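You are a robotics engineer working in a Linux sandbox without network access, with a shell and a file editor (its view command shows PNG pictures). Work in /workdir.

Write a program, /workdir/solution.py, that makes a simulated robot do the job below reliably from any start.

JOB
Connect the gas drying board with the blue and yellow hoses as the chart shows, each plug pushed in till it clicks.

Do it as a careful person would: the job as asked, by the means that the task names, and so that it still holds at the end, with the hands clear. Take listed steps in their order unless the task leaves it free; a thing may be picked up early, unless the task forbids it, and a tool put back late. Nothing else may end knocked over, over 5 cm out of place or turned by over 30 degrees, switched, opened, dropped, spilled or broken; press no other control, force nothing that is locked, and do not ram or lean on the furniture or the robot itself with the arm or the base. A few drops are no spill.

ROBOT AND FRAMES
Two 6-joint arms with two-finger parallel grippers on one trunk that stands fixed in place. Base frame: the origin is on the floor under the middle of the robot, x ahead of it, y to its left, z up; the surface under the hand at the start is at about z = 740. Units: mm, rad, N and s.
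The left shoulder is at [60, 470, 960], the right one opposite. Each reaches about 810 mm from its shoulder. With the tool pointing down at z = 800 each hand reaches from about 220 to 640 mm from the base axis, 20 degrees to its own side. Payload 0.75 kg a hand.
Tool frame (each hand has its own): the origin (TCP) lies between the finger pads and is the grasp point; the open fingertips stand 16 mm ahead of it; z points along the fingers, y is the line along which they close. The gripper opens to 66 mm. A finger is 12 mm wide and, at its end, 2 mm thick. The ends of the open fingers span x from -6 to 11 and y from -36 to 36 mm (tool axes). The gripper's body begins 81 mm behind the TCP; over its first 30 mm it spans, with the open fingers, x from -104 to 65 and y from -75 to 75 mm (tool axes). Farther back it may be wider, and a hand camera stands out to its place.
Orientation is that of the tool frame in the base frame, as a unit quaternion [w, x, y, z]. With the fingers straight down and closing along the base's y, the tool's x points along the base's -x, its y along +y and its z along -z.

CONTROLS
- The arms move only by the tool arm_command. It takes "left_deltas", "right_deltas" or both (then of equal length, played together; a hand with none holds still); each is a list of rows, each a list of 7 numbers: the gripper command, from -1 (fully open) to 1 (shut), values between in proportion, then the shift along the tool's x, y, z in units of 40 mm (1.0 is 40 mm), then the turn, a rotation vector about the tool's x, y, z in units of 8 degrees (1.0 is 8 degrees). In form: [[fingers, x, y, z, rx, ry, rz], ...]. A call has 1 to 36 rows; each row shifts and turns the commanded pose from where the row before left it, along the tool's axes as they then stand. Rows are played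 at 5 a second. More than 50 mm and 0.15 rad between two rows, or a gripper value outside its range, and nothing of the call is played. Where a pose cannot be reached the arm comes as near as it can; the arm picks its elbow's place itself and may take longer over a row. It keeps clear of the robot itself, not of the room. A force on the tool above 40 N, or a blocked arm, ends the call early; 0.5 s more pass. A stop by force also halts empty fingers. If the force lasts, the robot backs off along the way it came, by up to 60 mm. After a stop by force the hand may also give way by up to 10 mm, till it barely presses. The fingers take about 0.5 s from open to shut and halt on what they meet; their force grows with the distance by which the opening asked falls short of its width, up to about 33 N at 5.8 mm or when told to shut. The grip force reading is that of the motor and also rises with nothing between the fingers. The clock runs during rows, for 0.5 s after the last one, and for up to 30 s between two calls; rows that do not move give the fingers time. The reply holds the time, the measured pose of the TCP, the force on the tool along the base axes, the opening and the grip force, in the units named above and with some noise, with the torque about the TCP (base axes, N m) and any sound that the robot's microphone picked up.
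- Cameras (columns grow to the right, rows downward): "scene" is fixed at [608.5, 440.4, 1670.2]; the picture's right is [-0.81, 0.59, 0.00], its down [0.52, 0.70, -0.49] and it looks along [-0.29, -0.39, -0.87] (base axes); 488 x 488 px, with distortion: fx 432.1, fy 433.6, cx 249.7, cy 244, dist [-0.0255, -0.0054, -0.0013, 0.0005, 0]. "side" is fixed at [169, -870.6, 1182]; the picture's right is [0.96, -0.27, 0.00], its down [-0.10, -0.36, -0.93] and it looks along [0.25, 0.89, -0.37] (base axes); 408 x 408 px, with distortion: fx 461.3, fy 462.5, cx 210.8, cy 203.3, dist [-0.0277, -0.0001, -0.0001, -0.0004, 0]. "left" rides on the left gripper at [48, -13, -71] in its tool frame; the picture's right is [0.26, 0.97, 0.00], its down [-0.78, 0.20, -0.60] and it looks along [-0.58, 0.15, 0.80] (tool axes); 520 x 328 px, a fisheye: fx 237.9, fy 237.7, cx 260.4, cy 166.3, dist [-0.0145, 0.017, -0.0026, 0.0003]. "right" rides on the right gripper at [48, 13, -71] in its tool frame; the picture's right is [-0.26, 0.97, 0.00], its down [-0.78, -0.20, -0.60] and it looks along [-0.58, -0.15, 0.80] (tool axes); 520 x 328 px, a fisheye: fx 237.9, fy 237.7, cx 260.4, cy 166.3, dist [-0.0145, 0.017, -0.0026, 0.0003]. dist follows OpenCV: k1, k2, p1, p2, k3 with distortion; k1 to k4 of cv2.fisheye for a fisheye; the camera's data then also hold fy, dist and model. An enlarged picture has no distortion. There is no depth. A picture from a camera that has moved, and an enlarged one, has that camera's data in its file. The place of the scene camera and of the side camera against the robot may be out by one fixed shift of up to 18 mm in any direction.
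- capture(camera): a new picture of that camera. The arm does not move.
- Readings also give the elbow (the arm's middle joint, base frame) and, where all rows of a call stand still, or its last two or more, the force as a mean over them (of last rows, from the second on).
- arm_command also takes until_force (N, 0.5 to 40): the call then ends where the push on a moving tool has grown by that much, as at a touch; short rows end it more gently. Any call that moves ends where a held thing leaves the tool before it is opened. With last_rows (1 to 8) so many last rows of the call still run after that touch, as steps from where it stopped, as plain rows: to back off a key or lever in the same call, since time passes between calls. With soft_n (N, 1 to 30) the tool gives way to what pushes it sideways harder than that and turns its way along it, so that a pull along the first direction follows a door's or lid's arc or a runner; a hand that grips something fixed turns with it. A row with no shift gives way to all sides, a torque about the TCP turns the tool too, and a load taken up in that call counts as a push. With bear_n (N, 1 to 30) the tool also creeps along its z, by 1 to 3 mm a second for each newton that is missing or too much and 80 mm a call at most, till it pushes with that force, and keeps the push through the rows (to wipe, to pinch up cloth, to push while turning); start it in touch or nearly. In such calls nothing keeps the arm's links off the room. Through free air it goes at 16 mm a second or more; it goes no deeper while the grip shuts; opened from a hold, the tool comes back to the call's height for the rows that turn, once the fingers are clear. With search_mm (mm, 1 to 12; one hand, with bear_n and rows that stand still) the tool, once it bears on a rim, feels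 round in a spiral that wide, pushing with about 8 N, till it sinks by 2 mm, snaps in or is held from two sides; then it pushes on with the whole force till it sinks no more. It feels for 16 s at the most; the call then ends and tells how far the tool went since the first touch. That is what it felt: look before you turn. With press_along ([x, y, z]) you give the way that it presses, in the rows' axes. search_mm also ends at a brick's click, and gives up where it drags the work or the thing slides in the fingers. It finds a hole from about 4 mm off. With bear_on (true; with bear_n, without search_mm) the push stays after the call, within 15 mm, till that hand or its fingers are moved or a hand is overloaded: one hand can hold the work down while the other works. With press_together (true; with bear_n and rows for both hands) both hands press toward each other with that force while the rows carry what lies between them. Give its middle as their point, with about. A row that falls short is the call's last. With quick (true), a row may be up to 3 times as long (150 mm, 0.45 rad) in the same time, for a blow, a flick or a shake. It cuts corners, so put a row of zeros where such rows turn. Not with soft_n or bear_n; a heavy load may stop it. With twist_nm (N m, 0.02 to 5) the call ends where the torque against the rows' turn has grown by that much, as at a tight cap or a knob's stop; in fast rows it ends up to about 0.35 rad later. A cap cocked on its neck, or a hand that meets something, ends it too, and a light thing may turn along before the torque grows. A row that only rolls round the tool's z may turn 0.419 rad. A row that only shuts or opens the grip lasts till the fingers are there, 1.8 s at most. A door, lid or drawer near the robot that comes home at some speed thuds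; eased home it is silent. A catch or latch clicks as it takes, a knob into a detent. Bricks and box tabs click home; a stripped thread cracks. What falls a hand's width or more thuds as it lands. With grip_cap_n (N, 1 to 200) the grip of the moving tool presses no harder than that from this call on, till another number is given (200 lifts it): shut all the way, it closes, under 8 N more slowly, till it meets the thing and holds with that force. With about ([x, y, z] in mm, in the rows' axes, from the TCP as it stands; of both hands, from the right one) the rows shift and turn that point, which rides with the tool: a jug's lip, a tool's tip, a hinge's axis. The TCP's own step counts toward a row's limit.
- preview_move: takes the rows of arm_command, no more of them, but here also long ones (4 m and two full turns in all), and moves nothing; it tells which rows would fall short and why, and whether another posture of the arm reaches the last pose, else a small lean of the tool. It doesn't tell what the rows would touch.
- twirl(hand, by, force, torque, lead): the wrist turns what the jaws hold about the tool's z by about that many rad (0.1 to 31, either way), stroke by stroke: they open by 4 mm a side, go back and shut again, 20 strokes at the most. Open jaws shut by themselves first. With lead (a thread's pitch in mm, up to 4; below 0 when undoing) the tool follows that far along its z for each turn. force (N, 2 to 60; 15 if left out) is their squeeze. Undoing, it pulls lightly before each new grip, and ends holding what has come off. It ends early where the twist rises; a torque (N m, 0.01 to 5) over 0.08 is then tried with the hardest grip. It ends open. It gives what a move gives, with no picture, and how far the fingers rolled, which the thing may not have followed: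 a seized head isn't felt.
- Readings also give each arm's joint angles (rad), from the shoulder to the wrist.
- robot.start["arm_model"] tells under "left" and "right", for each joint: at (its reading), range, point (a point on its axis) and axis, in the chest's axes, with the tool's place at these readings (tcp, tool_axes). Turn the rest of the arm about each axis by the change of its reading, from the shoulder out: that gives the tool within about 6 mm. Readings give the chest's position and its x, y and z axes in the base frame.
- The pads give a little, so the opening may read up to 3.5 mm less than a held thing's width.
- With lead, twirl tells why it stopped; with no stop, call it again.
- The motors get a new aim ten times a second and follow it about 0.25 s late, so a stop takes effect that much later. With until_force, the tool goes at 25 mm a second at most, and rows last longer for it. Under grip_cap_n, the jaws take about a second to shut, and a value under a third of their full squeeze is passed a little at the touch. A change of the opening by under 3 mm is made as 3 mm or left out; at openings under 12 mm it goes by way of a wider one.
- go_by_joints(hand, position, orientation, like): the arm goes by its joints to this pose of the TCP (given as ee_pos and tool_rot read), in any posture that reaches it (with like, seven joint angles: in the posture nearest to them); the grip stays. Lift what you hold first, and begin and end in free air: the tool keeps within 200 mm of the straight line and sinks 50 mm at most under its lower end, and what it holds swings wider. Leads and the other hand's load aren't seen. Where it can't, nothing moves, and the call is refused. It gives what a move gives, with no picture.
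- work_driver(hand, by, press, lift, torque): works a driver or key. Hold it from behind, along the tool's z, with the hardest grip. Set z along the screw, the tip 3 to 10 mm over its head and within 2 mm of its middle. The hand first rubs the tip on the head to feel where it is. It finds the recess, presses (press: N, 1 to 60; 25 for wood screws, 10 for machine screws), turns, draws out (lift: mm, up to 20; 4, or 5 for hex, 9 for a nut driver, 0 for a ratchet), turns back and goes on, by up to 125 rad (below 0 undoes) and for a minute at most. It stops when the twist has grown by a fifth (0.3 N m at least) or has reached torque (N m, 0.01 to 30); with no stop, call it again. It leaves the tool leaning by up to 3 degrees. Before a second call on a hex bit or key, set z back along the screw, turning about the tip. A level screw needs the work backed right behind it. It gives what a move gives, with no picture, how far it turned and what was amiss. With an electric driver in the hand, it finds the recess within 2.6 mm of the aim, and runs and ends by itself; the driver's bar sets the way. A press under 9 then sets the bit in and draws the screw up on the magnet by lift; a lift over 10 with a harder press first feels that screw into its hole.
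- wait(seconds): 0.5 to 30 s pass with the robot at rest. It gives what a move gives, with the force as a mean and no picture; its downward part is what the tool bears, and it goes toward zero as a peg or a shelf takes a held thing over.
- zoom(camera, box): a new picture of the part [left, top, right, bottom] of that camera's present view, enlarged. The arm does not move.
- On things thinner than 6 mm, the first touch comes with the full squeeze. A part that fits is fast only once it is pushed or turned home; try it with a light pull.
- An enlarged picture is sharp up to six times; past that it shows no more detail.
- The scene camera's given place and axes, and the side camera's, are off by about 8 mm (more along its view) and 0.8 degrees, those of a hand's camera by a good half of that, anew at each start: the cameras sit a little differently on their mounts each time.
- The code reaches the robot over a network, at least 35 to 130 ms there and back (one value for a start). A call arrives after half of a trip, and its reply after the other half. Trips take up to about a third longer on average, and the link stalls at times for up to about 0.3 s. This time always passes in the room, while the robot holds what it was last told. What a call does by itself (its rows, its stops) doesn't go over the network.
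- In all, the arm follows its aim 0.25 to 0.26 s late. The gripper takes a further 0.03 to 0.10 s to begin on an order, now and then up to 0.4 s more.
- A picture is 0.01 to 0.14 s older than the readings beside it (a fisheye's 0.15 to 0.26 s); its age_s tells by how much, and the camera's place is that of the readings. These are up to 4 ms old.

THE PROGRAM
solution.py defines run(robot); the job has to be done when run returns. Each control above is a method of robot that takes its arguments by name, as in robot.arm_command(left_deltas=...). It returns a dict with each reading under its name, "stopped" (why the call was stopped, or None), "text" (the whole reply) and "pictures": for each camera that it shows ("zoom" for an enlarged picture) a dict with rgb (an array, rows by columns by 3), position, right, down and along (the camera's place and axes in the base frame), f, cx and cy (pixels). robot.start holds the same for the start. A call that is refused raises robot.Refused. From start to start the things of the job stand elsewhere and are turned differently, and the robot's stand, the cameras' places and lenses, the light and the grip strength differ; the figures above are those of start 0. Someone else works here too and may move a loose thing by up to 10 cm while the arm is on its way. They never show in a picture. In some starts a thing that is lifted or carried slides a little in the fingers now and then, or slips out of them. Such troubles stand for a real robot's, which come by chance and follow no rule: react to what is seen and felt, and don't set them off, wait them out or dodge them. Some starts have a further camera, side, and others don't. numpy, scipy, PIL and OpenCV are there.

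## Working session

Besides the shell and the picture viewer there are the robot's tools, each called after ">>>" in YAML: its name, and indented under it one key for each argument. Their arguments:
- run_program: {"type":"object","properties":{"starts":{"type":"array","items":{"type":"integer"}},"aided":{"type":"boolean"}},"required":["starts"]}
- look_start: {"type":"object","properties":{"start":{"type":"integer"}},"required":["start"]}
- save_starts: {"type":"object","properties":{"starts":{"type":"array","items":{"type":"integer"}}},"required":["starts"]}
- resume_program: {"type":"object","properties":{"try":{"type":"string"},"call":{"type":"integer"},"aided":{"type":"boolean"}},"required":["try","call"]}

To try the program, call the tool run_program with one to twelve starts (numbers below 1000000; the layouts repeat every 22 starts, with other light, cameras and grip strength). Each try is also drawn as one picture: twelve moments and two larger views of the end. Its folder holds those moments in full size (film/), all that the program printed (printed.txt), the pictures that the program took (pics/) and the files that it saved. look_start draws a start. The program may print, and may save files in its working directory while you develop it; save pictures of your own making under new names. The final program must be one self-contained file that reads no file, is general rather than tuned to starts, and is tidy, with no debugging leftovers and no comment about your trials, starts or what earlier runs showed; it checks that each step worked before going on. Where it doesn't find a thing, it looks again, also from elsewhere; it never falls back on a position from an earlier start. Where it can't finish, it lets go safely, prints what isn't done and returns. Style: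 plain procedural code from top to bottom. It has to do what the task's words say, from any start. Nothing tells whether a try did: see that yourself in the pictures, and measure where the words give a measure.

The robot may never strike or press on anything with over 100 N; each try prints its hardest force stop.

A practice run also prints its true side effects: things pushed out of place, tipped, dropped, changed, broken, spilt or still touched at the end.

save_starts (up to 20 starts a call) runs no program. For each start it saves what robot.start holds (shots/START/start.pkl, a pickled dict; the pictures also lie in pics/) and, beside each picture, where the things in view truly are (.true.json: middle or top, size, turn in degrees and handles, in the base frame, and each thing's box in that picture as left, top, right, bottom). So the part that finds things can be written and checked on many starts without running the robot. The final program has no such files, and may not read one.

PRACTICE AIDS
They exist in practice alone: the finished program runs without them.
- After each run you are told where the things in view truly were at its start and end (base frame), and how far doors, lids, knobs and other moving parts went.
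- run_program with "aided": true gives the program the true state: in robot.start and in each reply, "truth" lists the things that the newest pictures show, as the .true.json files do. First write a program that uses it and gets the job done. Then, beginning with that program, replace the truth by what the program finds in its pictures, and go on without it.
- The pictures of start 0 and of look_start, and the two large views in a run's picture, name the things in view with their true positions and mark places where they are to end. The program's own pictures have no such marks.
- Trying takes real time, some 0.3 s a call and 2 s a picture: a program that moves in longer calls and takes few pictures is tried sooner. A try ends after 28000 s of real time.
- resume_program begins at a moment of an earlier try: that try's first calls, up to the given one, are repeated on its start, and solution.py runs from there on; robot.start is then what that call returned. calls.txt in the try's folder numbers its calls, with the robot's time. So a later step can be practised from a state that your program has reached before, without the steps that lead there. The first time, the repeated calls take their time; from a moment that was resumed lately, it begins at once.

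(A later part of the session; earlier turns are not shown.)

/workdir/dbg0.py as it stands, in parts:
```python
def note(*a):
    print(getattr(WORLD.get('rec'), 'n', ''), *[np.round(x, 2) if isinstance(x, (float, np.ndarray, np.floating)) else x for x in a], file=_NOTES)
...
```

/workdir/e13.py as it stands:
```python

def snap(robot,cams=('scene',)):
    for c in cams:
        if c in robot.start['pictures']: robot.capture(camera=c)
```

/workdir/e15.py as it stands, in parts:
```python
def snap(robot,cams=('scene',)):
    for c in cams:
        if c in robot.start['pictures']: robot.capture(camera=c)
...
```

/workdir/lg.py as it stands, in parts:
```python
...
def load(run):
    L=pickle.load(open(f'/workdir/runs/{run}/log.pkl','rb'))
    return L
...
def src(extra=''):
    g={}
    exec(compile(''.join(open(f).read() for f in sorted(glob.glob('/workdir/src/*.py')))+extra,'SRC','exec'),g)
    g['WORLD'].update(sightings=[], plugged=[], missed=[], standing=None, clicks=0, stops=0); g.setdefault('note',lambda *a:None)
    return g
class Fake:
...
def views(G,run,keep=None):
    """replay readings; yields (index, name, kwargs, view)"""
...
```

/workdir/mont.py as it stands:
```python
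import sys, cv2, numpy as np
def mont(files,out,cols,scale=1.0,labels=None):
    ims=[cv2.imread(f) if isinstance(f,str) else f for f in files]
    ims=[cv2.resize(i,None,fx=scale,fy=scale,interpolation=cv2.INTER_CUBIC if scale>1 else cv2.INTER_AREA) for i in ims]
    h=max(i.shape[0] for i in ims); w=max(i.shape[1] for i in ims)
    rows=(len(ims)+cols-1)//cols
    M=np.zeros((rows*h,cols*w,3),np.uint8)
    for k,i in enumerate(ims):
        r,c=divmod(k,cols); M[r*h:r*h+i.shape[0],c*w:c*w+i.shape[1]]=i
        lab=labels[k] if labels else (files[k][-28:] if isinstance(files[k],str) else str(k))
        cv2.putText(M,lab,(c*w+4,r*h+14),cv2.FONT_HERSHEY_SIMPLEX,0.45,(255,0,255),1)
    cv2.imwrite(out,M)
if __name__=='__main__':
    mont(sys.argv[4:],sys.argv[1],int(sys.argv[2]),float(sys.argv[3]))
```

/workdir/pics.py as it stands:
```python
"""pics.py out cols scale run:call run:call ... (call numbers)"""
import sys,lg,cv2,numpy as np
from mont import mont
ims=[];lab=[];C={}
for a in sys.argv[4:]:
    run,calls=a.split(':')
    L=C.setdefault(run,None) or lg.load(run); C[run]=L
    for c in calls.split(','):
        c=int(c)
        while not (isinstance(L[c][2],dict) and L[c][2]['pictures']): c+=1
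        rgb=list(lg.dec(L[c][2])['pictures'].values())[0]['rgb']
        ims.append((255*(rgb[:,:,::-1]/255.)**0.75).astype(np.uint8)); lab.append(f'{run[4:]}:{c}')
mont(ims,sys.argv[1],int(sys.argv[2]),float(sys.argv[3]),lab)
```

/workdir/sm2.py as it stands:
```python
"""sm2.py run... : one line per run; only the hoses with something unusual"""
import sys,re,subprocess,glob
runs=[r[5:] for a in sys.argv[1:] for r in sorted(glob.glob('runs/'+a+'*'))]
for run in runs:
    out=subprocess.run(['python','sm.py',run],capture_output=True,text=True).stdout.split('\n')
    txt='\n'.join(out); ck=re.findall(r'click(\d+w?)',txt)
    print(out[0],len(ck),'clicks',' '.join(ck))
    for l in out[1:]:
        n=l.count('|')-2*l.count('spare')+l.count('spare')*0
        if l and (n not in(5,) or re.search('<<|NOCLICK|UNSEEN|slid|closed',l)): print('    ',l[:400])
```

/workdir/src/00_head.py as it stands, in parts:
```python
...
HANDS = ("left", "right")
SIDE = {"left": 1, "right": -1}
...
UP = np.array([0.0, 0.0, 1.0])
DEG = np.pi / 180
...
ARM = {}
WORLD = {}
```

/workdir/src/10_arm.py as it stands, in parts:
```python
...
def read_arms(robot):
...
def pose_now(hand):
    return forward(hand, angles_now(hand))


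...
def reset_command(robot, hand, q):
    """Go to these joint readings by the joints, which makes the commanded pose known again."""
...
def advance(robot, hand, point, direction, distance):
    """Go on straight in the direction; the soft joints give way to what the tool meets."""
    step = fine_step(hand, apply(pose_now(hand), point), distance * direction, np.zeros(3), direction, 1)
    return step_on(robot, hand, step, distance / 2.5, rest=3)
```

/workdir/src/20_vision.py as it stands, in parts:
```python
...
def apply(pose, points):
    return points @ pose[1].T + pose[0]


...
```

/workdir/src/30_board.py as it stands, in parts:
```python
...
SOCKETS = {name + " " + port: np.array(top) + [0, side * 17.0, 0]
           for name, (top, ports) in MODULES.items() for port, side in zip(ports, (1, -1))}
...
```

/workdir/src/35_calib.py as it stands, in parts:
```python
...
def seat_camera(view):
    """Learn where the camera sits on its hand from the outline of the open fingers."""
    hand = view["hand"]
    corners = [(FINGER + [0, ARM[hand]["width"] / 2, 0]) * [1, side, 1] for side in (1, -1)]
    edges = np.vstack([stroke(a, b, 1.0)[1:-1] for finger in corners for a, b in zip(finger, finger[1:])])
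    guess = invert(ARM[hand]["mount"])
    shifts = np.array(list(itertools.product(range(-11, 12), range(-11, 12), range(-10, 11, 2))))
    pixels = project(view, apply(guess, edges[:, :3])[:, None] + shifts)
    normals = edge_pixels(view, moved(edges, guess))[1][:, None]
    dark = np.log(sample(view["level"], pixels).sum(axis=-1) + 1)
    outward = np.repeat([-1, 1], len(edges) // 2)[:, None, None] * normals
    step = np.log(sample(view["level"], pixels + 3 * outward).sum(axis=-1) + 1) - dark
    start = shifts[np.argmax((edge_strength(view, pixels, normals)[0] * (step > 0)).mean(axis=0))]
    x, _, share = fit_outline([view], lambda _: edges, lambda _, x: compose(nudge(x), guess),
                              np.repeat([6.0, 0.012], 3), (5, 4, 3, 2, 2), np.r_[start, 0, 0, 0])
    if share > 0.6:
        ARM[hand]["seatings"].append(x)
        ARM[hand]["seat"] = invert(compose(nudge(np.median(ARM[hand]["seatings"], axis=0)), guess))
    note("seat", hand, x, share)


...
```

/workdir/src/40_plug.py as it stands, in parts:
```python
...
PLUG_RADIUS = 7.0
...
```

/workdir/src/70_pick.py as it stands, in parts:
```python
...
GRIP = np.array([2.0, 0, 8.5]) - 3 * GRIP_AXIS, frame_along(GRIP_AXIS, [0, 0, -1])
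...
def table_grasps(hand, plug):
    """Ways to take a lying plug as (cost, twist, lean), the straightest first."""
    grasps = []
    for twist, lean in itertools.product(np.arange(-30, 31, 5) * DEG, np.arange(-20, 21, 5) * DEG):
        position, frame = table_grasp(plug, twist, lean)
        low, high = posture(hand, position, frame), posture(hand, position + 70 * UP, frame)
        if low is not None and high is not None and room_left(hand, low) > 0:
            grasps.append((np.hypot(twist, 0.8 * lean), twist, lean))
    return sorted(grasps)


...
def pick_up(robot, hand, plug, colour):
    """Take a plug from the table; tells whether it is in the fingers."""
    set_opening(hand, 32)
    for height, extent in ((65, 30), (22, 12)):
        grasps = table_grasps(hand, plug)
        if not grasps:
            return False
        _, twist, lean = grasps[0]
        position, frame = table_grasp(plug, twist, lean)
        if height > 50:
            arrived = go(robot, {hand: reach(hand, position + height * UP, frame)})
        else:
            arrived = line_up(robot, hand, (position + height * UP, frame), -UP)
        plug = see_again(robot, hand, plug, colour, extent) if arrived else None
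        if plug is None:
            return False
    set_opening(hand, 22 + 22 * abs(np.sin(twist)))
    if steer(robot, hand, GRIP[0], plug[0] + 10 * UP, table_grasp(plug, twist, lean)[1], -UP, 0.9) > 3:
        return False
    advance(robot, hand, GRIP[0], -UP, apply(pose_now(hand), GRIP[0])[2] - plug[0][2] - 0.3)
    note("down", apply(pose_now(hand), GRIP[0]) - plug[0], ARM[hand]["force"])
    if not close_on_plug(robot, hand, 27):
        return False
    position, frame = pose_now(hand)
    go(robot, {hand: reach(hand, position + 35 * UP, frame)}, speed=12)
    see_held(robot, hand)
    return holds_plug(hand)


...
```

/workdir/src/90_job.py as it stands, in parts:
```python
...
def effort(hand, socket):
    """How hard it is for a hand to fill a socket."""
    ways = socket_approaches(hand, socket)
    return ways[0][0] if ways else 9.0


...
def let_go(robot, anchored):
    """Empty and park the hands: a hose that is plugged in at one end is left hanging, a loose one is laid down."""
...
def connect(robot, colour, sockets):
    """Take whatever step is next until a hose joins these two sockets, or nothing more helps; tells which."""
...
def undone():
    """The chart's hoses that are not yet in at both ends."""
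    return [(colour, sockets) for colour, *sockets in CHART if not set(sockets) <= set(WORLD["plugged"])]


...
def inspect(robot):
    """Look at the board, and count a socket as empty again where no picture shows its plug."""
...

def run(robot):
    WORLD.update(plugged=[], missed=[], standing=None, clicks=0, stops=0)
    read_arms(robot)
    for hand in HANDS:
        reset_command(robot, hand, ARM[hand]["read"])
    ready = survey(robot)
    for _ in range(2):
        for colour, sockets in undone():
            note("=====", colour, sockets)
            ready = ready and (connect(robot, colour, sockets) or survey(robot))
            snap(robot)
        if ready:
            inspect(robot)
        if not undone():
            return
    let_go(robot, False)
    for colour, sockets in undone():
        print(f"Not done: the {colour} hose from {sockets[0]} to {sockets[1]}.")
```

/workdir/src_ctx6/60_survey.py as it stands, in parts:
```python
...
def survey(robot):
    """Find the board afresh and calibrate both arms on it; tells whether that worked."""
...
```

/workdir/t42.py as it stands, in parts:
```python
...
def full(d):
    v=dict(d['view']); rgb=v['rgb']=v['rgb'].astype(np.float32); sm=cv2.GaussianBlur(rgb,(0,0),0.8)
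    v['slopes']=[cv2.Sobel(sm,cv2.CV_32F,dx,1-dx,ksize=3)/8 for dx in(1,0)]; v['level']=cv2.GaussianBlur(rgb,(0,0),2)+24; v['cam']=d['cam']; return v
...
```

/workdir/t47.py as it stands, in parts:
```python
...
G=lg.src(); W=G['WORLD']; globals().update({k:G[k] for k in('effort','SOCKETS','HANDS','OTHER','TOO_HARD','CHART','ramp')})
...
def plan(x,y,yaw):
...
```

```bash
cd /workdir && cat > t48.py <<'E'
import t47,numpy as np,pickle,itertools,sys
from t47 import G,W,effort,SOCKETS
C=list(t47.CHART)
B=pickle.load(open('v/boards.pkl','rb')); rng=np.random.default_rng(0)
tot=np.zeros((2,2),int); n=0
for k,b in list(B.items())[:22]:
  for rep in range(5):
    p=np.ravel(b)[:3]+rng.uniform(-1,1,3)*[30,30,0.08]*(rep>0)
    W['place']=p; W['board']=G['board_at'](p); W['plugged']=[]
    a,c=effort('left','FILTER OUT'),effort('right','METER IN')
    t47.CHART=C; r0=t47.plan(*p); r1=r0
    if a>c:
        t47.CHART=[C[k] for k in [0,1,2,3,5,6,4]]; r1=t47.plan(*p); n+=1
    tot+=[[r0[0],bool(r0[1])],[r1[0],bool(r1[1])]]
    if r0!=r1 or r1[1]: print(k,p,round(a,2),round(c,2),r0,r1)
print(tot,n)
E
python t48.py | cut -c1-260
```

```text
12 [429.91 -51.66   0.08] 0.99 0.0 (1, ['spare OUTLET OVEN for OUTLET OVEN (9.0)']) (1, [])
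15 [483.92 -24.42   0.16] 1.31 0.01 (1, ['spare OUTLET OVEN for OUTLET OVEN (9.0)']) (1, [])
15 [471.12 -13.05   0.17] 0.85 0.02 (1, ['spare OUTLET OVEN for OUTLET OVEN (9.0)']) (1, [])
15 [491.99 -14.17   0.2 ] 1.31 0.1 (1, ['spare OUTLET OVEN for OUTLET OVEN (9.0)']) (1, [])
[[85  4]
 [85  0]] 40
```

```bash
cd /workdir && python - <<'E'
s=open('src/90_job.py').read()
i=s.index('def run(robot):')
s=s[:i]+'''def connect_all(robot):
    """Go through the hoses that are not yet in, and inspect the board; tells whether its place is still known."""
    hoses = undone()
    # No empty socket is left for passing the last hose from hand to hand, so both hands have to reach it well.
    if effort("left", "FILTER OUT") > effort("right", "METER IN"):
        hoses.sort(key=lambda hose: "METER IN" in hose[1])
    for colour, sockets in hoses:
        note("=====", colour, sockets)
        if not connect(robot, colour, sockets) and not survey(robot):
            return False
        snap(robot)
    inspect(robot)
    return True


def run(robot):
    WORLD.update(plugged=[], missed=[], standing=None, clicks=0, stops=0)
    read_arms(robot)
    for hand in HANDS:
        reset_command(robot, hand, ARM[hand]["read"])
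    if survey(robot) and connect_all(robot) and undone():
        connect_all(robot)
    let_go(robot, False)
    for colour, sockets in undone():
        print(f"Not done: the {colour} hose from {sockets[0]} to {sockets[1]}.")
'''
open('src/90_job.py','w').write(s)
E
cat > t49.py <<'E'
import lg,numpy as np,pickle,itertools,json,glob
np.set_printoptions(precision=1,suppress=True,linewidth=200)
G=lg.src(); W=G['WORLD']
st=pickle.load(open('shots/0/start.pkl','rb')); G['read_arms'](lg.Fake(st))
B=pickle.load(open('v/boards.pkl','rb'))
for s in range(22):
    P={}
    for f in glob.glob(f'shots/{s}/pics/*.true.json'):
        for t in json.load(open(f))['things']:
            if 'plug' in t['name']: P[tuple(t['centre'])]=t
    P=list(P.values()); b=np.ravel(B[s])[:3]; out=[]
    for off in [(0,0),(30,30),(30,-30),(-30,30),(-30,-30)]:
        W['place']=b+[*off,0]; W['board']=G['board_at'](W['place']); ok=[]
        for t in P:
            c=np.array(t['centre'])+[*off,0]; side=1 if c[1]>W['place'][1] else -1
            a=np.radians(t['yaw'])+np.pi/2; ax=G['heading'](a); ax=ax*np.sign(ax[1])*side
            g=G['table_grasps']('left' if side>0 else 'right',(c,G['frame_along'](ax,G['UP'])))
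            ok.append(g[0][0] if g else 9)
        for t,o in zip(P,ok):
            mate=min((k for k in range(len(P)) if P[k] is not t and P[k]['name']==t['name']),key=lambda k:np.linalg.norm(np.subtract(P[k]['centre'],t['centre'])),default=None)
            if o>5 and (mate is None or ok[mate]>5): out.append((off,t['name'][0],[int(v) for v in np.array(t['centre'][:2])+off]))
    print(s,len(P),out)
E
time python t49.py | cut -c1-300
```

```text
0 10 []
1 10 [((30, -30), 'b', [680, 173]), ((30, -30), 'b', [719, 162])]
2 10 []
3 10 []
4 10 []
5 10 []
6 10 []
7 10 []
8 10 []
9 10 []
10 10 []
11 10 []
12 10 []
13 10 []
14 10 [((30, -30), 'b', [726, 181]), ((30, -30), 'b', [764, 194])]
15 10 []
16 10 []
17 10 []
18 10 []
19 10 []
20 10 []
21 10 []
real	0m42.054s
user	0m41.083s
sys	0m0.194s
```

```bash
cd /workdir && cat > t50.py <<'E'
import lg,numpy as np,pickle,itertools,json,glob
np.set_printoptions(precision=1,suppress=True,linewidth=200)
G=lg.src(); W=G['WORLD']
st=pickle.load(open('shots/0/start.pkl','rb')); G['read_arms'](lg.Fake(st))
B=pickle.load(open('v/boards.pkl','rb'))
def plugs(s):
    P={}
    for f in glob.glob(f'shots/{s}/pics/*.true.json'):
        for t in json.load(open(f))['things']:
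            if 'plug' in t['name']: P[tuple(t['centre'])]=t
    return list(P.values())
for s in range(18):
    a,b=[np.mean([t['centre'] for t in plugs(k)],axis=0) for k in (s,s+22)]; print(s,(b-a)[:2],end='; ')
print()
for s in (1,14):
  for off in [(0,0),(20,-20),(30,-30),(40,-40)]:
    b=np.ravel(B[s])[:3]; W['place']=b+[*off,0]; W['board']=G['board_at'](W['place'])
    for t in sorted(plugs(s),key=lambda t:-t['centre'][0]-t['centre'][1])[:2]:
        c=np.array(t['centre'])+[*off,0]; ax=G['heading'](np.radians(t['yaw'])+np.pi/2); ax*=np.sign(ax[1]); pl=(c,G['frame_along'](ax,G['UP']))
        g=G['table_grasps']('left',pl); p=G['pinches'](pl,0)
        print(s,off,c,G['apply'](G['invert'](W['board']),c),len(g),np.array(g[0]) if g else None,len(p),min([round(x[0],2) for x in p],default=None))
E
python t50.py | cut -c1-400
```

```text
0 [ 0.  -0.1]; 1 [-0.1  0.2]; 2 [0. 0.]; 3 [-0.1 -0.1]; 4 [0. 0.]; 5 [ 0.  -0.3]; 6 [ 0.2 -0.1]; 7 [0.  0.3]; 8 [0. 0.]; 9 [0.  0.1]; 10 [ 0.1 -0.2]; 11 [-25.5   2. ]; 12 [0. 0.]; 13 [0. 0.]; 14 [ 0.  -0.4]; 15 [ 0.  -0.1]; 16 [-0.1  0.1]; 17 [ 0.  -0.1]; 
1 (0, 0) [689. 192. 747.] [214.3 217.9   7. ] 2 [ 0.5  0.4 -0.3] 0 None
1 (0, 0) [594. 266. 747.] [109.9 278.    7. ] 85 [0. 0. 0.] 251 -0.1
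1 (20, -20) [709. 172. 747.] [214.3 217.9   7. ] 0 None 0 None
1 (20, -20) [614. 246. 747.] [109.9 278.    7. ] 69 [0. 0. 0.] 110 0.31
1 (30, -30) [719. 162. 747.] [214.3 217.9   7. ] 0 None 0 None
1 (30, -30) [624. 236. 747.] [109.9 278.    7. ] 60 [0. 0. 0.] 92 0.81
1 (40, -40) [729. 152. 747.] [214.3 217.9   7. ] 0 None 0 None
1 (40, -40) [634. 226. 747.] [109.9 278.    7. ] 51 [ 0.1  0.  -0.1] 75 0.82
14 (0, 0) [734. 224. 747.] [277.8 281.    7. ] 0 None 0 None
14 (0, 0) [696. 211. 747.] [241.7 263.4   7. ] 19 [ 0.3  0.2 -0.3] 2 2.72
14 (20, -20) [754. 204. 747.] [277.8 281.    7. ] 0 None 0 None
14 (20, -20) [716. 191. 747.] [241.7 263.4   7. ] 0 None 0 None
14 (30, -30) [764. 194. 747.] [277.8 281.    7. ] 0 None 0 None
14 (30, -30) [726. 181. 747.] [241.7 263.4   7. ] 0 None 0 None
14 (40, -40) [774. 184. 747.] [277.8 281.    7. ] 0 None 0 None
14 (40, -40) [736. 171. 747.] [241.7 263.4   7. ] 0 None 0 None
```

```bash
cd /workdir && python - <<'E'
import json,glob
for s in (2,7,13,15,17,19,11,33,1,14):
    P={}
    for f in glob.glob(f'shots/{s}/pics/*.true.json'):
        for t in json.load(open(f))['things']:
            if 'plug' in t['name']: P[tuple(int(v) for v in t['centre'][:2])]=t
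    print(s,sorted(P))
E
ls -d runs/*start14 runs/*start58 runs/*start1; grep -h "plugs left blue" runs/029_start58/notes.txt runs/026_start1/notes.txt | cut -c1-200; python sm.py 029_start58 | sed 's/ slid@[0-9]*([^)]*)//g' | cut -c1-200
```

```text
2 [(329, 309), (335, -230), (368, 317), (373, -218), (495, 290), (530, 305), (569, -249), (609, -244), (633, 294), (671, 306)]
7 [(254, 365), (276, -165), (293, 354), (312, -157), (439, -147), (444, 392), (478, -140), (484, 390), (590, 397), (630, 395)]
13 [(304, 409), (309, -140), (344, 404), (349, -142), (491, 386), (531, 379), (536, -154), (574, 373), (576, -151), (612, 359)]
15 [(375, 214), (382, -307), (415, 218), (420, -297), (547, 255), (554, -312), (586, 266), (593, -304), (642, 249), (681, 242)]
17 [(348, -173), (388, -169), (438, 399), (479, 404), (549, 339), (587, -172), (589, 343), (627, -180), (659, 349), (699, 345)]
19 [(354, -164), (371, 347), (394, -161), (411, 349), (538, -181), (538, 364), (567, 379), (576, -192), (627, 359), (662, 377)]
11 [(311, 309), (318, -184), (350, 320), (354, -167), (498, 301), (518, -248), (534, 286), (559, -248), (613, 289), (653, 290)]
33 [(311, 309), (318, -184), (350, 320), (354, -168), (399, 312), (498, 301), (518, -248), (534, 285), (558, -248), (613, 289)]
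1 [(374, 263), (382, -285), (411, 248), (421, -275), (536, -258), (554, 267), (576, -262), (594, 266), (650, 203), (689, 192)]
14 [(352, -249), (361, 183), (391, -257), (399, 198), (549, 218), (589, 219), (591, -301), (631, -307), (696, 211), (734, 224)]
runs/002_start1
runs/013_start14
runs/026_start1
runs/029_start58
33 plugs left blue [398.09 196.07 112.23   1.31   0.62] [360.53 181.8  111.84   1.3    0.61] [590.31 215.92  90.19   1.3    0.51] [550.18 215.35  89.54   1.3    0.53] [696.5  207.03 109.59   1.26   0.
220 plugs left blue [591.31 215.95  88.19   1.3    0.51] [551.13 215.46  90.36   1.28   0.52] [735.21 220.37 109.51   1.27   0.57] [697.6  207.18 109.44   1.27   0.51]
281 plugs left blue [735.13 221.08 109.42   1.26   0.54] [697.67 207.86 109.51   1.26   0.53]
33 plugs left blue [651.71 200.06  73.35   1.21   0.68] [689.6  188.51  73.08   1.17   0.66] [556.44 265.67  86.49   1.12   0.57] [596.24 263.92  86.99   1.04   0.57] [413.86 248.58  69.02   0.97   0.
241 plugs left blue [689.77 188.86  73.69   1.2    0.71] [651.9  200.11  73.8    1.15   0.67] [596.19 263.58  87.23   1.1    0.58] [556.35 265.15  86.63   1.08   0.56]
307 plugs left blue [689.71 188.5   73.55   1.18   0.73] [651.81 199.79  73.71   1.16   0.68]
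## 029_start58 

30 SILICA OUT SIEVE IN:  |30 |43l |56lr click18w |73l click18w |88
89 CARBON OUT OUTLET CELL:  |89 |104r |117lr click18w |135r noboard@141 click18w |153
154 AIR B CARBON IN:  |154 |167l |180lr click18w |197l click22 |217
218 METER OUT SILICA IN:  |218 |232l |245lr click22 |263l click18 |278
279 AIR A METER IN:  |279 |291l |304lr click22w |323l click18w |342
343 SIEVE OUT FILTER IN:  |343 |357r |371lr click18w |390r click22w |412
413 FILTER OUT OUTLET OVEN:  |413 |430r |446lr click18 |472r click22 |490
```

```bash
cd /workdir && cat > t51.py <<'E'
import lg,numpy as np,pickle,json,glob,re
np.set_printoptions(precision=2,suppress=True,linewidth=200)
runs={}
for r in sorted(glob.glob('runs/02[5-9]*')+glob.glob('runs/034*')): runs[int(r.split('start')[1])%22]=r[5:]
out={}
for s in range(22):
    G=lg.src(); W=G['WORLD']; L=lg.load(runs[s])
    idx=[i for i,(n,k,r) in enumerate(L) if n=='capture' and k['camera'] in('left','right')][:5]
    V=lg.views(G,runs[s],set(idx))
    for j,v in enumerate(V):
        G['ARM'][v['hand']]['width']=v['width']; G['seat_camera'](v)
        if j==0:
            g=G['board_guesses'](v)[0]; W['board'],W['place']=g,np.r_[g[0][:2],G['azimuth_of'](g[1][:,0])]
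        G['sight_board'](v)
    P={}
    for f in glob.glob(f'shots/{s}/pics/*.true.json'):
        for t in json.load(open(f))['things']:
            if t['name']=='blue hose plug': P[tuple(t['centre'])]=t
    P=np.array([[*t['centre'][:2],t['yaw']] for t in P.values()])
    out[s]=W['place'],P
    loc=G['apply'](G['invert'](W['board']),np.c_[P[:,:2],740+0*P[:,0]])[:,:2]
    l=loc[loc[:,1]>0]; r=loc[loc[:,1]<0]; l=l[np.argsort(l[:,0])]; r=r[np.argsort(r[:,0])]
    print(s,W['place'],l[[0,-2]].round().astype(int).tolist(),r[[1,-2]].round().astype(int).tolist())
pickle.dump(out,open('v/layouts.pkl','wb'))
E
time python t51.py
```

```text
0 [391.84 -28.36  -0.12] [[-115, 291], [174, 286]] [[-11, -239], [169, -258]]
1 [470.03   1.94  -0.12] [[-126, 248], [155, 221]] [[-16, -281], [96, -250]]
2 [444.2   37.85  -0.07] [[-134, 262], [170, 269]] [[-53, -260], [145, -277]]
3 [466.31 -26.48   0.02] [[-85, 233], [185, 273]] [[-52, -274], [82, -290]]
4 [395.12 -10.96   0.03] [[-124, 237], [145, 277]] [[-76, -313], [58, -293]]
5 [472.85  19.     0.06] [[-81, 271], [199, 253]] [[-59, -237], [52, -231]]
6 [438.45  11.07  -0.01] [[-143, 284], [116, 286]] [[-61, -226], [61, -241]]
7 [371.66 118.03  -0.06] [[-133, 239], [201, 292]] [[-43, -278], [84, -260]]
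8 [408.83  96.38  -0.12] [[-116, 244], [219, 253]] [[-28, -259], [116, -269]]
9 [358.3  -15.13   0.04] [[-86, 268], [214, 239]] [[-72, -250], [93, -275]]
10 [372.42   4.81   0.05] [[-82, 237], [203, 232]] [[-73, -304], [47, -320]]
11 [438.28  16.34   0.03] [[-120, 296], [181, 268]] [[-89, -181], [73, -266]]
12 [440.55 -35.41  -0.04] [[-134, 219], [151, 306]] [[-85, -217], [75, -227]]
13 [423.22 125.02   0.1 ] [[-91, 294], [174, 232]] [[-100, -259], [85, -289]]
14 [479.97 -20.45  -0.05] [[-129, 197], [205, 242]] [[-77, -241], [125, -275]]
15 [458.55 -23.9    0.11] [[-56, 246], [213, 251]] [[-69, -267], [62, -297]]
16 [392.29 -29.52   0.04] [[-125, 241], [164, 298]] [[-111, -235], [67, -229]]
17 [453.54  70.86  -0.3 ] [[-111, 309], [115, 326]] [[8, -249], [199, -193]]
18 [364.71 -14.43   0.13] [[-66, 280], [225, 243]] [[-91, -249], [59, -258]]
19 [457.4   87.53   0.14] [[-49, 269], [207, 245]] [[-98, -237], [42, -277]]
20 [420.87  26.23   0.2 ] [[-46, 270], [277, 209]] [[-102, -217], [29, -250]]
21 [442.24 140.16   0.07] [[-129, 136], [186, 228]] [[-110, -274], [54, -273]]
real	0m53.646s
user	0m49.576s
sys	0m2.583s
```

```bash
cd /workdir && cat > t52.py <<'E'
import lg,numpy as np,pickle,itertools,sys
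np.set_printoptions(precision=1,suppress=True,linewidth=200)
G=lg.src(); W=G['WORLD']; DEG=G['DEG']; UP=G['UP']
st=pickle.load(open('shots/0/start.pkl','rb')); G['read_arms'](lg.Fake(st))
Y=pickle.load(open('v/layouts.pkl','rb')); rng=np.random.default_rng(1)
opts=sorted(itertools.product(np.arange(-45,46,5),np.arange(-30,31,5)),key=lambda o:(abs(o[0])>30 or abs(o[1])>20,np.hypot(o[0],.8*o[1])))
def best(hand,pl):
    for tw,le in opts:
        p,f=G['table_grasp'](pl,tw*DEG,le*DEG); lo,hi=G['posture'](hand,p,f),G['posture'](hand,p+70*UP,f)
        if lo is not None and hi is not None and G['room_left'](hand,lo)>0: return int(abs(tw)>30 or abs(le)>20),tw,le
    return 2,0,0
cnt=np.zeros(3,int)
for n in range(500):
    s,t=rng.integers(22,size=2); pb,P=Y[s]
    b=np.array([rng.uniform(350,490),Y[t][0][1]+rng.uniform(-12,12),pb[2]])
    W['place']=b; W['board']=G['board_at'](b); P=P+np.r_[b[:2]-pb[:2],0]; worst=0
    for side in (1,-1):
        Q=P[(P[:,1]-b[1])*side>0]; Q=Q[np.argsort(Q[:,0])]
        for pair in (Q[:2],Q[-2:]):
            rs=[]
            for x,y,yaw in pair:
                ax=G['heading'](np.radians(yaw)+np.pi/2); ax*=np.sign(ax[1])*side
                rs.append(best('left' if side>0 else 'right',(np.array([x,y,747]),G['frame_along'](ax,UP))))
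                if rs[-1][0]==0: break
            if min(rs)[0]: print(s,b,pair[0],min(rs))
            worst=max(worst,min(rs)[0])
    cnt[worst]+=1
print(cnt)
E
time python t52.py | tail -22
```

```text
8 [482.6 -24.1  -0.1] [729.7 201.6 177. ] (2, 0, 0)
20 [487.7 -38.4   0.2] [716.9 222.4 167. ] (1, np.int64(30), np.int64(-30))
20 [485.  -17.6   0.2] [714.1 243.2 167. ] (1, np.int64(25), np.int64(-30))
20 [486.3 -32.1   0.2] [715.4 228.7 167. ] (1, np.int64(25), np.int64(-30))
8 [483.1  -5.1  -0.1] [730.3 220.6 177. ] (2, 0, 0)
8 [488.   28.7  -0.1] [735.2 254.3 177. ] (1, np.int64(30), np.int64(-30))
8 [473.9 -13.1  -0.1] [721.1 212.5 177. ] (1, np.int64(25), np.int64(-30))
20 [484.5  -3.7   0.2] [713.6 257.  167. ] (1, np.int64(20), np.int64(-30))
[492   6   2]
real	0m2.543s
user	0m2.588s
sys	0m0.093s
```

```bash
cd /workdir && sed -i 's/np.arange(-30, 31, 5) \* DEG, np.arange(-20, 21, 5) \* DEG/np.arange(-30, 31, 5) * DEG, repeat=2/' src/70_pick.py && grep -n "repeat=2" src/70_pick.py && cat e13.py > e16.py && cat >> e16.py <<'E'
_tg, _ef = table_grasps, effort
def table_grasps(hand, plug):
    g = _tg(hand, plug)
    steep = [x for x in g if x[2] * SIDE[hand] < -0.5 and x[1] * SIDE[hand] > 0.4]
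    if plug[0][0] > 500 and steep and not WORLD["missed"][2:]:
        note("steep", np.array(steep[0])); return steep
    return g
def effort(hand, socket):
    return 9.0 if (hand, socket) == ("left", "FILTER OUT") else _ef(hand, socket)
E
./mk.sh e16.py
```

```text
17:    for twist, lean in itertools.product(np.arange(-30, 31, 5) * DEG, repeat=2):
```

>>> run_program:
  starts: [14,15,47]

```text
start 14: the program ran to its end; ended at 974 s after 527 calls; force stops 0; side effects: none; picture: runs/035_start14/film.png
truly, at the start (base frame, mm): blue gas hose middle [345.0, 280.0, 743.0]; blue hose plug middle [361.0, 183.0, 747.0], turned -160.0 degrees; blue hose plug middle [399.0, 198.0, 747.0], turned 34.0 degrees; blue gas hose middle [351.0, -347.0, 743.0]; blue hose plug middle [352.0, -249.0, 747.0], turned -9.0 degrees; blue hose plug middle [391.0, -257.0, 747.0], turned 165.0 degrees; blue gas hose middle [567.0, 314.0, 743.0]; blue hose plug middle [549.0, 218.0, 747.0], turned 177.0 degrees; blue hose plug middle [589.0, 219.0, 747.0], turned 6.0 degrees; blue gas hose middle [598.0, -399.0, 743.0]; blue hose plug middle [591.0, -301.0, 747.0], turned -4.0 degrees; blue hose plug middle [631.0, -307.0, 747.0], turned 170.0 degrees; blue gas hose middle [682.0, 308.0, 743.0]; blue hose plug middle [696.0, 211.0, 747.0], turned -165.0 degrees; blue hose plug middle [734.0, 224.0, 747.0], turned 24.0 degrees; yellow gas hose middle [477.0, 352.0, 743.0]
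truly, at the end (base frame, mm): blue gas hose middle [607.0, -27.0, 888.0]; blue hose plug middle [558.0, -115.0, 855.0], turned 34.0 degrees; blue hose plug middle [567.0, 51.0, 856.0], turned 172.0 degrees; blue gas hose middle [552.0, -80.0, 880.0]; blue hose plug middle [471.0, -55.0, 800.0], turned 169.0 degrees; blue hose plug middle [556.0, -149.0, 855.0], turned 14.0 degrees; blue gas hose middle [537.0, 73.0, 850.0]; blue hose plug middle [569.0, 84.0, 855.0], turned -172.0 degrees; blue hose plug middle [475.0, 1.0, 801.0], turned -11.0 degrees; blue gas hose middle [510.0, -121.0, 853.0]; blue hose plug middle [469.0, -89.0, 800.0], turned -10.0 degrees; blue hose plug middle [466.0, -145.0, 800.0], turned -166.0 degrees; blue gas hose middle [515.0, 110.0, 843.0]; blue hose plug middle [481.0, 125.0, 800.0], turned -167.0 degrees; blue hose plug middle [476.0, 35.0, 800.0], turned -8.0 degrees; yellow gas hose middle [557.0, 67.0, 868.0]

start 15: the program ran to its end; ended at 1054 s after 537 calls; force stops 0; side effects: none; picture: runs/035_start15/film.png
truly, at the start (base frame, mm): blue gas hose middle [385.0, 312.0, 743.0]; blue hose plug middle [375.0, 214.0, 747.0], turned -179.0 degrees; blue hose plug middle [415.0, 218.0, 747.0], turned 11.0 degrees; blue gas hose middle [425.0, -395.0, 743.0]; blue hose plug middle [382.0, -307.0, 747.0], turned 17.0 degrees; blue hose plug middle [420.0, -297.0, 747.0], turned -169.0 degrees; blue gas hose middle [539.0, 353.0, 743.0]; blue hose plug middle [547.0, 255.0, 747.0], turned -168.0 degrees; blue hose plug middle [586.0, 266.0, 747.0], turned 21.0 degrees; blue gas hose middle [595.0, -402.0, 743.0]; blue hose plug middle [554.0, -312.0, 747.0], turned 16.0 degrees; blue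 hose plug middle [593.0, -304.0, 747.0], turned -170.0 degrees; blue gas hose middle [679.0, 340.0, 743.0]; blue hose plug middle [642.0, 249.0, 747.0], turned 165.0 degrees; blue hose plug middle [681.0, 242.0, 747.0], turned -6.0 degrees; yellow gas hose middle [475.0, 315.0, 743.0]
truly, at the end (base frame, mm): blue gas hose middle [601.0, 2.0, 899.0]; blue hose plug middle [567.0, -90.0, 855.0], turned 16.0 degrees; blue hose plug middle [548.0, 74.0, 855.0], turned -179.0 degrees; blue gas hose middle [552.0, -63.0, 885.0]; blue hose plug middle [472.0, -46.0, 800.0], turned 148.0 degrees; blue hose plug middle [571.0, -124.0, 855.0], turned 4.0 degrees; blue gas hose middle [548.0, 35.0, 874.0]; blue hose plug middle [544.0, 108.0, 855.0], turned -154.0 degrees; blue hose plug middle [465.0, 9.0, 800.0], turned -145.0 degrees; blue gas hose middle [518.0, -102.0, 854.0]; blue hose plug middle [475.0, -80.0, 800.0], turned -38.0 degrees; blue hose plug middle [482.0, -136.0, 800.0], turned -140.0 degrees; blue gas hose middle [487.0, 125.0, 841.0]; blue hose plug middle [451.0, 132.0, 800.0], turned -160.0 degrees; blue hose plug middle [461.0, 43.0, 800.0], turned 1.0 degrees; yellow gas hose middle [535.0, 89.0, 869.0]

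start 47: the program ran to its end; ended at 959 s after 517 calls; force stops 0; side effects: none; picture: runs/035_start47/film.png
truly, at the start (base frame, mm): blue gas hose middle [406.0, 298.0, 743.0]; blue hose plug middle [377.0, 205.0, 747.0], turned 170.0 degrees; blue hose plug middle [417.0, 201.0, 747.0], turned -1.0 degrees; blue gas hose middle [428.0, -399.0, 743.0]; blue hose plug middle [381.0, -313.0, 747.0], turned 20.0 degrees; blue hose plug middle [419.0, -301.0, 747.0], turned -166.0 degrees; blue gas hose middle [547.0, 370.0, 743.0]; blue hose plug middle [530.0, 273.0, 747.0], turned 177.0 degrees; blue hose plug middle [570.0, 274.0, 747.0], turned 6.0 degrees; blue gas hose middle [586.0, -408.0, 743.0]; blue hose plug middle [554.0, -315.0, 747.0], turned 10.0 degrees; blue hose plug middle [594.0, -310.0, 747.0], turned -176.0 degrees; blue gas hose middle [660.0, 347.0, 743.0]; blue hose plug middle [646.0, 250.0, 747.0], turned 179.0 degrees; blue hose plug middle [686.0, 253.0, 747.0], turned 8.0 degrees; yellow gas hose middle [485.0, 355.0, 743.0]
truly, at the end (base frame, mm): blue gas hose middle [600.0, -16.0, 893.0]; blue hose plug middle [557.0, -105.0, 855.0], turned 13.0 degrees; blue hose plug middle [553.0, 60.0, 855.0], turned 177.0 degrees; blue gas hose middle [547.0, -75.0, 882.0]; blue hose plug middle [466.0, -53.0, 800.0], turned 143.0 degrees; blue hose plug middle [558.0, -140.0, 855.0], turned 3.0 degrees; blue gas hose middle [537.0, 64.0, 864.0]; blue hose plug middle [552.0, 94.0, 855.0], turned 179.0 degrees; blue hose plug middle [465.0, 3.0, 800.0], turned -37.0 degrees; blue gas hose middle [509.0, -112.0, 851.0]; blue hose plug middle [467.0, -87.0, 800.0], turned 1.0 degrees; blue hose plug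 middle [468.0, -143.0, 800.0], turned -175.0 degrees; blue gas hose middle [498.0, 115.0, 841.0]; blue hose plug middle [461.0, 127.0, 800.0], turned -170.0 degrees; blue hose plug middle [464.0, 38.0, 800.0], turned -1.0 degrees; yellow gas hose middle [545.0, 74.0, 866.0]
```

```bash
cd /workdir && python sm2.py 035; for r in runs/035*; do echo $r; grep -A1 "^[0-9]* down" $r/notes.txt | grep -v '^--' | cut -c1-80 | paste - - | head -12; grep -c steep $r/notes.txt; grep -A1 " closed" $r/notes.txt | grep held | sed -n '1~2p' | cut -c1-90; done
```

```text
## 035_start14  14 clicks 18w 18w 18w 22 18w 18w 18w 18w 18w 18w 18w 18w 18w 18w
     451 AIR A METER IN:  |451 slid@465(-4.61,2.29,-0.03) |465l |478lr click18w |496l slid@503(-4.59,2.21,-0.02) click18w |514
## 035_start15  14 clicks 22w 18w 22w 18w 22w 22w 18w 22w 18 22 18w 22 22 22
     30 SILICA OUT SIEVE IN:  |30 slid@45(-1.66,3.01,-0.01) |45l slid@58(-6.12,-0.63,-0.01) |58lr click22w |78l slid@81(-1.86,2.69,-0.01) slid@83(-1.87,2.63,-0.01) click18w |93
     94 CARBON OUT OUTLET CELL:  |94 slid@107(-5.94,0.34,-0.01) |107r |119lr click22w |138r click18w |156
     157 AIR B CARBON IN:  |157 slid@172(-2.27,3.34,-0.02) |172l slid@184(-5.79,-0.8,-0.02) |184lr click22w |205l slid@208(-2.02,3.25,-0.01) slid@212(-1.9,3.22,0.0) click22w |225
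     226 METER OUT SILICA IN:  |226 slid@240(-5.1,3.49,-0.19) |240l slid@254(-5.46,-0.3,-0.02) |254lr slid@257(-4.89,-0.28,-0.01) click18w |281l slid@285(-8.41,3.12,-0.05) slid@288(-8.28,3.14,-0.04) click22w |307
     308 SIEVE OUT FILTER IN:  |308 slid@320(-5.91,0.76,-0.01) |320r |333lr click18 |348r click22 |365
     366 FILTER OUT OUTLET OVEN:  |366 |379r |394lr click18w |411l spare |426 slid@434(-6.09,-1.11,-0.02) out-2.18 |437r click22 |455
     456 AIR A METER IN:  |456 slid@470(-4.04,3.78,-0.0) |470l slid@483(-5.44,-0.49,-0.02) |483lr click22 |505l slid@509(-4.07,3.64,-0.0) slid@513(-4.06,3.64,-0.0) click22 |524
## 035_start47  14 clicks 18w 18w 18w 18w 18w 22 18w 18w 18w 18w 18w 22 18 22w
runs/035_start14
40 down [ 0.61 -0.94  1.89] [-6.64  4.3   7.52]	41 closed left 12.5
105 down [-0.97 -0.07  1.92] [-8.83 -2.42  8.3 ]	106 closed right 12.5
167 down [-1.63 -0.58  2.02] [-10.02   3.39   9.74]	168 closed left 12.5
238 down [ 0.79 -0.09  1.59] [-14.34   4.64   7.26]	239 closed left 12.5
301 down [-0.06 -0.27  2.14] [-8.58 -3.89  8.35]	302 closed right 12.6
368 down [-1.07  0.65  2.03] [-9.08 -2.04  6.27]	369 closed right 12.5
462 down [ 2.21 -0.14  5.53] [-21.83   6.73  11.37]	463 closed left 12.5
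0
43 held left 0.83 0.51 [-2.17  0.26  1.32] [-0.   -0.03 -0.  ]
108 held right 0.83 0.57 [-2.74 -0.55  0.27] [-0.01 -0.02  0.  ]
170 held left 0.78 0.53 [-1.86  0.53  2.12] [ 0.   -0.01 -0.  ]
241 held left 0.82 0.54 [-1.82  0.69  1.2 ] [-0.   -0.02  0.  ]
304 held right 0.9 0.53 [-2.86 -0.78  0.2 ] [-0.01 -0.03  0.  ]
371 held right 0.9 0.54 [-3.06 -0.78  1.  ] [-0.01 -0.02  0.  ]
428 held right 0.63 0.45 [ 0.24 -0.76  1.07] [ 0.01 -0.03 -0.  ]
478 held right 0.75 0.53 [-1.03 -0.79  0.26] [ 0.   -0.01  0.  ]
runs/035_start15
42 down [ 0.88 -0.46  1.09] [-7.19  4.47  7.12]	43 closed left 12.5
104 down [ 0.12 -0.37  0.19] [-8.94 -2.2   4.9 ]	105 closed right 12.5
169 down [-0.49 -0.54  1.53] [-7.35  4.41  8.87]	170 closed left 12.5
237 down [ 0.42 -0.8   9.29] [-25.08  12.18  26.68]	238 closed left 12.2
317 down [ 0.09 -0.08  0.87] [-6.21 -1.46  4.64]	318 closed right 12.5
376 down [1.97 0.69 9.37] [-24.72  -8.92  27.64]	377 closed right 12.5
467 down [ 1.01 -1.52  3.91] [-16.51   4.35   7.87]	468 closed left 12.5
14
45 held left 0.85 0.6 [-1.66 -0.51  3.01] [ 0.   -0.01  0.  ]
107 held right 0.48 0.31 [-5.94 -0.6   0.34] [-0.01 -0.01  0.  ]
172 held left 0.82 0.52 [-2.27 -0.28  3.34] [-0.01 -0.02 -0.  ]
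240 held left 0.49 0.36 [-5.1   0.37  3.49] [-0.01 -0.19 -0.  ]
320 held right 0.48 0.35 [-5.91 -0.79  0.76] [-0.01 -0.01 -0.  ]
379 held right 0.6 0.34 [-4.29 -1.14  1.86] [ 0.01 -0.02 -0.  ]
434 held right 0.51 0.41 [-6.09 -0.47 -1.11] [-0.   -0.02  0.  ]
483 held right 0.49 0.4 [-5.44 -1.16 -0.49] [-0.   -0.02  0.  ]
runs/035_start47
41 down [-0.65 -0.64  1.89] [-8.05  4.86  8.11]	42 closed left 12.6
101 down [0.76 0.11 1.3 ] [-7.9  -2.19  8.02]	102 closed right 12.6
159 down [-0.21 -0.17  1.83] [-7.54  2.67  8.09]	160 closed left 12.6
229 down [-0.04 -0.    1.84] [-9.61  2.32  5.38]	230 closed left 12.6
290 down [-0.77  0.05  1.98] [-10.41  -1.73   9.27]	291 closed right 12.6
348 down [-0.42  0.5   1.83] [-16.84  -2.39   8.05]	349 closed right 12.6
448 down [-0.19 -0.23  3.06] [-17.33   4.63   7.76]	449 closed left 12.3
5
44 held left 0.82 0.49 [-1.67 -0.8   0.14] [ 0.   -0.01 -0.  ]
104 held right 0.85 0.54 [-1.6  -0.62 -0.18] [-0.01 -0.01 -0.  ]
162 held left 0.76 0.5 [-1.6  -0.72 -0.71] [ 0.   -0.01 -0.  ]
232 held left 0.81 0.48 [-1.48 -0.68 -0.18] [-0.01 -0.01  0.  ]
293 held right 0.86 0.61 [-1.76 -0.68  0.02] [-0.01 -0.01  0.  ]
351 held right 0.85 0.57 [-1.84 -0.76  0.06] [-0.01 -0.01 -0.  ]
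410 held right 0.65 0.44 [ 0.8  -0.7   0.63] [ 0.02  0.01 -0.  ]
464 held right 0.81 0.53 [-0.53 -0.79  0.17] [-0.01 -0.01  0.  ]
```

```bash
cd /workdir && grep "seat right" runs/035_start15/notes.txt; grep "seat right" runs/033_start15/notes.txt | head -7; grep "held right" runs/035_start15/notes.txt | head -12 | cut -c1-90;  grep "held right" runs/033_start15/notes.txt | head -4 | cut -c1-90; python pics.py v/a.png 3 0.8 035_start15:58,107,320 034_start81:58,105,320 && echo ok
```

```text
20 seat right [  2.7   -4.17 -10.47  -0.    -0.     0.01] 0.78
22 seat right [-1.31 -3.9  -9.03 -0.    0.   -0.01] 0.66
24 seat right [ 4.41 -5.6  -4.49  0.    0.   -0.  ] 0.51
26 seat right [ 4.1  -5.22 -5.34  0.    0.   -0.  ] 0.52
28 seat right [ -0.5   -3.32 -11.42  -0.     0.    -0.01] 0.76
30 seat right [-1.32 -4.14 -8.74 -0.    0.   -0.01] 0.66
20 seat right [  2.42  -3.84 -11.27  -0.    -0.     0.01] 0.78
22 seat right [  2.8   -4.28 -10.07  -0.    -0.     0.01] 0.69
24 seat right [ 4.   -5.04 -5.73  0.    0.   -0.  ] 0.52
26 seat right [ 4.36 -5.54 -4.58  0.    0.   -0.  ] 0.52
28 seat right [ -0.74  -3.55 -10.66  -0.     0.    -0.01] 0.74
30 seat right [-1.19 -3.96 -9.23 -0.    0.   -0.01] 0.65
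808 seat right [  1.    -2.29 -15.28  -0.     0.     0.  ] 0.9
58 held right 0.42 0.4 [-6.12 -0.57 -0.63] [-0.01 -0.01  0.  ]
61 held right 0.83 0.51 [-0.44 -1.74 -0.54] [-0.01 -0.02  0.  ]
65 held right 0.82 0.64 [-0.44 -1.82 -0.55] [-0.02 -0.02 -0.  ]
107 held right 0.48 0.31 [-5.94 -0.6   0.34] [-0.01 -0.01  0.  ]
141 held right 0.58 0.47 [-3.09 -1.35 -1.01] [-0.02 -0.04  0.  ]
145 held right 0.84 0.59 [-0.25 -1.69  0.18] [-0.02 -0.03 -0.  ]
184 held right 0.39 0.38 [-5.79 -0.39 -0.8 ] [-0.01 -0.02 -0.  ]
187 held right 0.78 0.47 [-1.11 -1.63 -0.78] [-0.02 -0.02 -0.  ]
191 held right 0.82 0.63 [-0.66 -1.68 -0.73] [-0.02 -0.01 -0.  ]
254 held right 0.48 0.41 [-5.46 -0.47 -0.3 ] [-0.01 -0.02  0.  ]
257 held right 0.46 0.43 [-4.89 -1.31 -0.28] [-0.02 -0.01 -0.  ]
266 held right 0.73 0.54 [-1.11 -1.78 -0.16] [-0.03 -0.02 -0.  ]
56 held right 0.84 0.53 [-0.07 -0.87  0.23] [ 0.01 -0.01 -0.  ]
73 held right 0.86 0.5 [ 1.18 -0.93  1.31] [-0.02 -0.01 -0.  ]
76 held right 0.88 0.63 [ 0.3  -1.04  1.12] [-0.01 -0.01  0.  ]
79 held right 0.8 0.6 [ 0.12 -1.04  1.07] [-0.01 -0.02  0.  ]
ok
```

```bash
cd /workdir && python - <<'E'
import glob,re,numpy as np
np.set_printoptions(precision=1,suppress=True,linewidth=200)
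seen=set(); A=[]
for f in sorted(glob.glob('runs/02[6-9]*/notes.txt')+glob.glob('runs/03[45]*/notes.txt')):
    s=f.split('start')[1].split('/')[0]
    if s in seen: continue
    seen.add(s)
    for h in('left','right'):
        R=np.array([[float(v) for v in re.findall(r'-?\d+\.\d*',l.split(h)[1])] for l in open(f) if 'seat '+h in l])
        m=np.median(R[:,:3],axis=0); A.append(m)
        if R[:,-1].min()<0.85 or np.ptp(R[:,:3],axis=0).max()>1.5 or abs(m).max()>9: print(f[5:-10],h,m,np.ptp(R[:,:3],axis=0),(R[:,-1]*100).round())
print(len(A),np.std(A,axis=0),np.abs(A).max(axis=0))
E
```

```text
Traceback (most recent call last):
  File "<stdin>", line 10, in <module>
IndexError: too many indices for array: array is 1-dimensional, but 2 were indexed
```

```bash
cd /workdir && python - <<'E'
import glob,re,numpy as np
np.set_printoptions(precision=1,suppress=True,linewidth=200)
seen=set(); A=[]
for f in sorted(glob.glob('runs/02[6-9]*/notes.txt')+glob.glob('runs/03[1-5]*/notes.txt'))[::-1]:
    s=f.split('start')[1].split('/')[0]
    if s in seen or 'seat' not in open(f).read(): continue
    seen.add(s)
    for h in('left','right'):
        R=np.array([[float(v) for v in re.findall(r'-?\d+\.\d*',l.split(h)[1])] for l in open(f) if 'seat '+h in l][:7])
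        m=np.median(R[:,:3],axis=0); A.append(m)
        if R[:,-1].min()<0.85 or np.ptp(R[:,:3],axis=0).max()>1.5 or abs(m).max()>9: print(f[5:-10],h,m,np.ptp(R[:,:3],axis=0),(R[:,-1]*100).round())
print(len(A),np.std(A,axis=0),np.abs(A).max(axis=0))
E
```

```text
035_start15 right [ 1.1 -4.2 -8.9] [5.7 2.3 6.9] [78. 66. 51. 52. 76. 66.]
034_start73 right [-2.7 -0.4  3.7] [0.1 0.  0.1] [93. 84. 89. 90. 95. 99.]
029_start55 left [ 0.2  0.4 -2.4] [0.1 0.2 0.2] [82. 95. 96. 94. 97. 95. 98.]
029_start55 right [-4.4 -3.2 -1.6] [0.1 0.1 0.1] [ 98.  95.  81.  98.  92. 100.]
028_start59 left [ 0.1  3.5 11.8] [0.1 0.2 0.2] [89. 86. 97. 99. 91. 99. 99.]
028_start59 right [-4.3 -2.4  3.9] [2.8 2.  7.4] [98. 90. 87. 88. 96. 92.]
027_start52 right [-1.  -1.6 10.1] [0.1 0.2 0.1] [91. 99. 92. 94. 99. 96.]
027_start44 left [ 2.   0.3 -1.6] [0.2 0.2 0.3] [85. 83. 88. 89. 98. 98. 98.]
50 [2.5 2.5 4.5] [ 6.5  5.4 11.8]
```

```bash
cd /workdir && python - <<'E'
def sub(f,a,b,n=1):
    s=open('src/'+f).read(); assert s.count(a)==n,(f,a,s.count(a)); open('src/'+f,'w').write(s.replace(a,b))
sub('35_calib.py','range(-10, 11, 2)','range(-20, 21, 2)')
sub('35_calib.py','np.repeat([6.0, 0.012], 3), (5, 4, 3, 2, 2)','np.r_[6, 6, 10, np.full(3, 0.012)], (5, 4, 3, 2, 2)')
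sub('70_pick.py','''    advance(robot, hand, GRIP[0], -UP, apply(pose_now(hand), GRIP[0])[2] - plug[0][2] - 0.3)
''','''    # Where the hand leans, its lower finger meets the table sooner.
    lowest = plug[0][2] + 0.3 + PLUG_RADIUS * abs(np.sin(lean))
    advance(robot, hand, GRIP[0], -UP, apply(pose_now(hand), GRIP[0])[2] - lowest)
''')
E
cat > t53.py <<'E'
import lg,numpy as np,glob,time,sys
np.set_printoptions(precision=1,suppress=True,linewidth=200)
seen=set()
for r in sorted(glob.glob('runs/02[6-9]*')+glob.glob('runs/03[1-5]*'))[::-1]:
    s=r.split('start')[1]
    if s in seen: continue
    seen.add(s); G=lg.src(); out={'left':[],'right':[]}
    G['note']=lambda *a: out[a[1]].append(np.r_[a[2][:3],a[3]])
    L=lg.load(r[5:]); idx=[i for i,(n,k,x) in enumerate(L[:34]) if n=='capture' and k['camera'] in('left','right')]
    t=time.time()
    for v in lg.views(G,r[5:],set(idx)):
        G['ARM'][v['hand']]['width']=v['width']; G['seat_camera'](v)
    for h,R in out.items():
        R=np.array(R)
        if not len(R): continue
        m=np.median(R[:,:3],axis=0)
        if R[:,-1].min()<0.8 or np.ptp(R[:,:3],axis=0).max()>1 or abs(m).max()>9: print(r[5:],h,m,np.ptp(R[:,:3],axis=0),(R[:,-1]*100).round(),round(time.time()-t,1),flush=True)
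print(len(seen))
E
timeout 560 python t53.py
```

```text
035_start15 right [  1.   -2.2 -15.4] [0.1 0.1 0.1] [99. 95. 97. 95. 98. 98.] 4.4
028_start59 left [ 0.   3.5 11.8] [0.1 0.1 0.2] [90. 85. 97. 99. 92. 98. 99.] 4.1
028_start59 right [-4.3 -2.4  3.9] [2.8 2.  7.4] [98. 90. 86. 88. 96. 91.] 4.1
027_start52 right [-0.9 -1.6 10.2] [0.1 0.2 0.1] [91. 99. 92. 93. 99. 96.] 4.1
026_start1 left [ 0.  -2.9 -9.5] [0.1 0.1 0.2] [ 88.  96.  92.  91.  93. 100.  96.] 4.1
026_start1 right [2.7 0.9 4. ] [2.7 2.2 8.6] [ 84.  98.  98.  94. 100.  99.] 4.1
31
```

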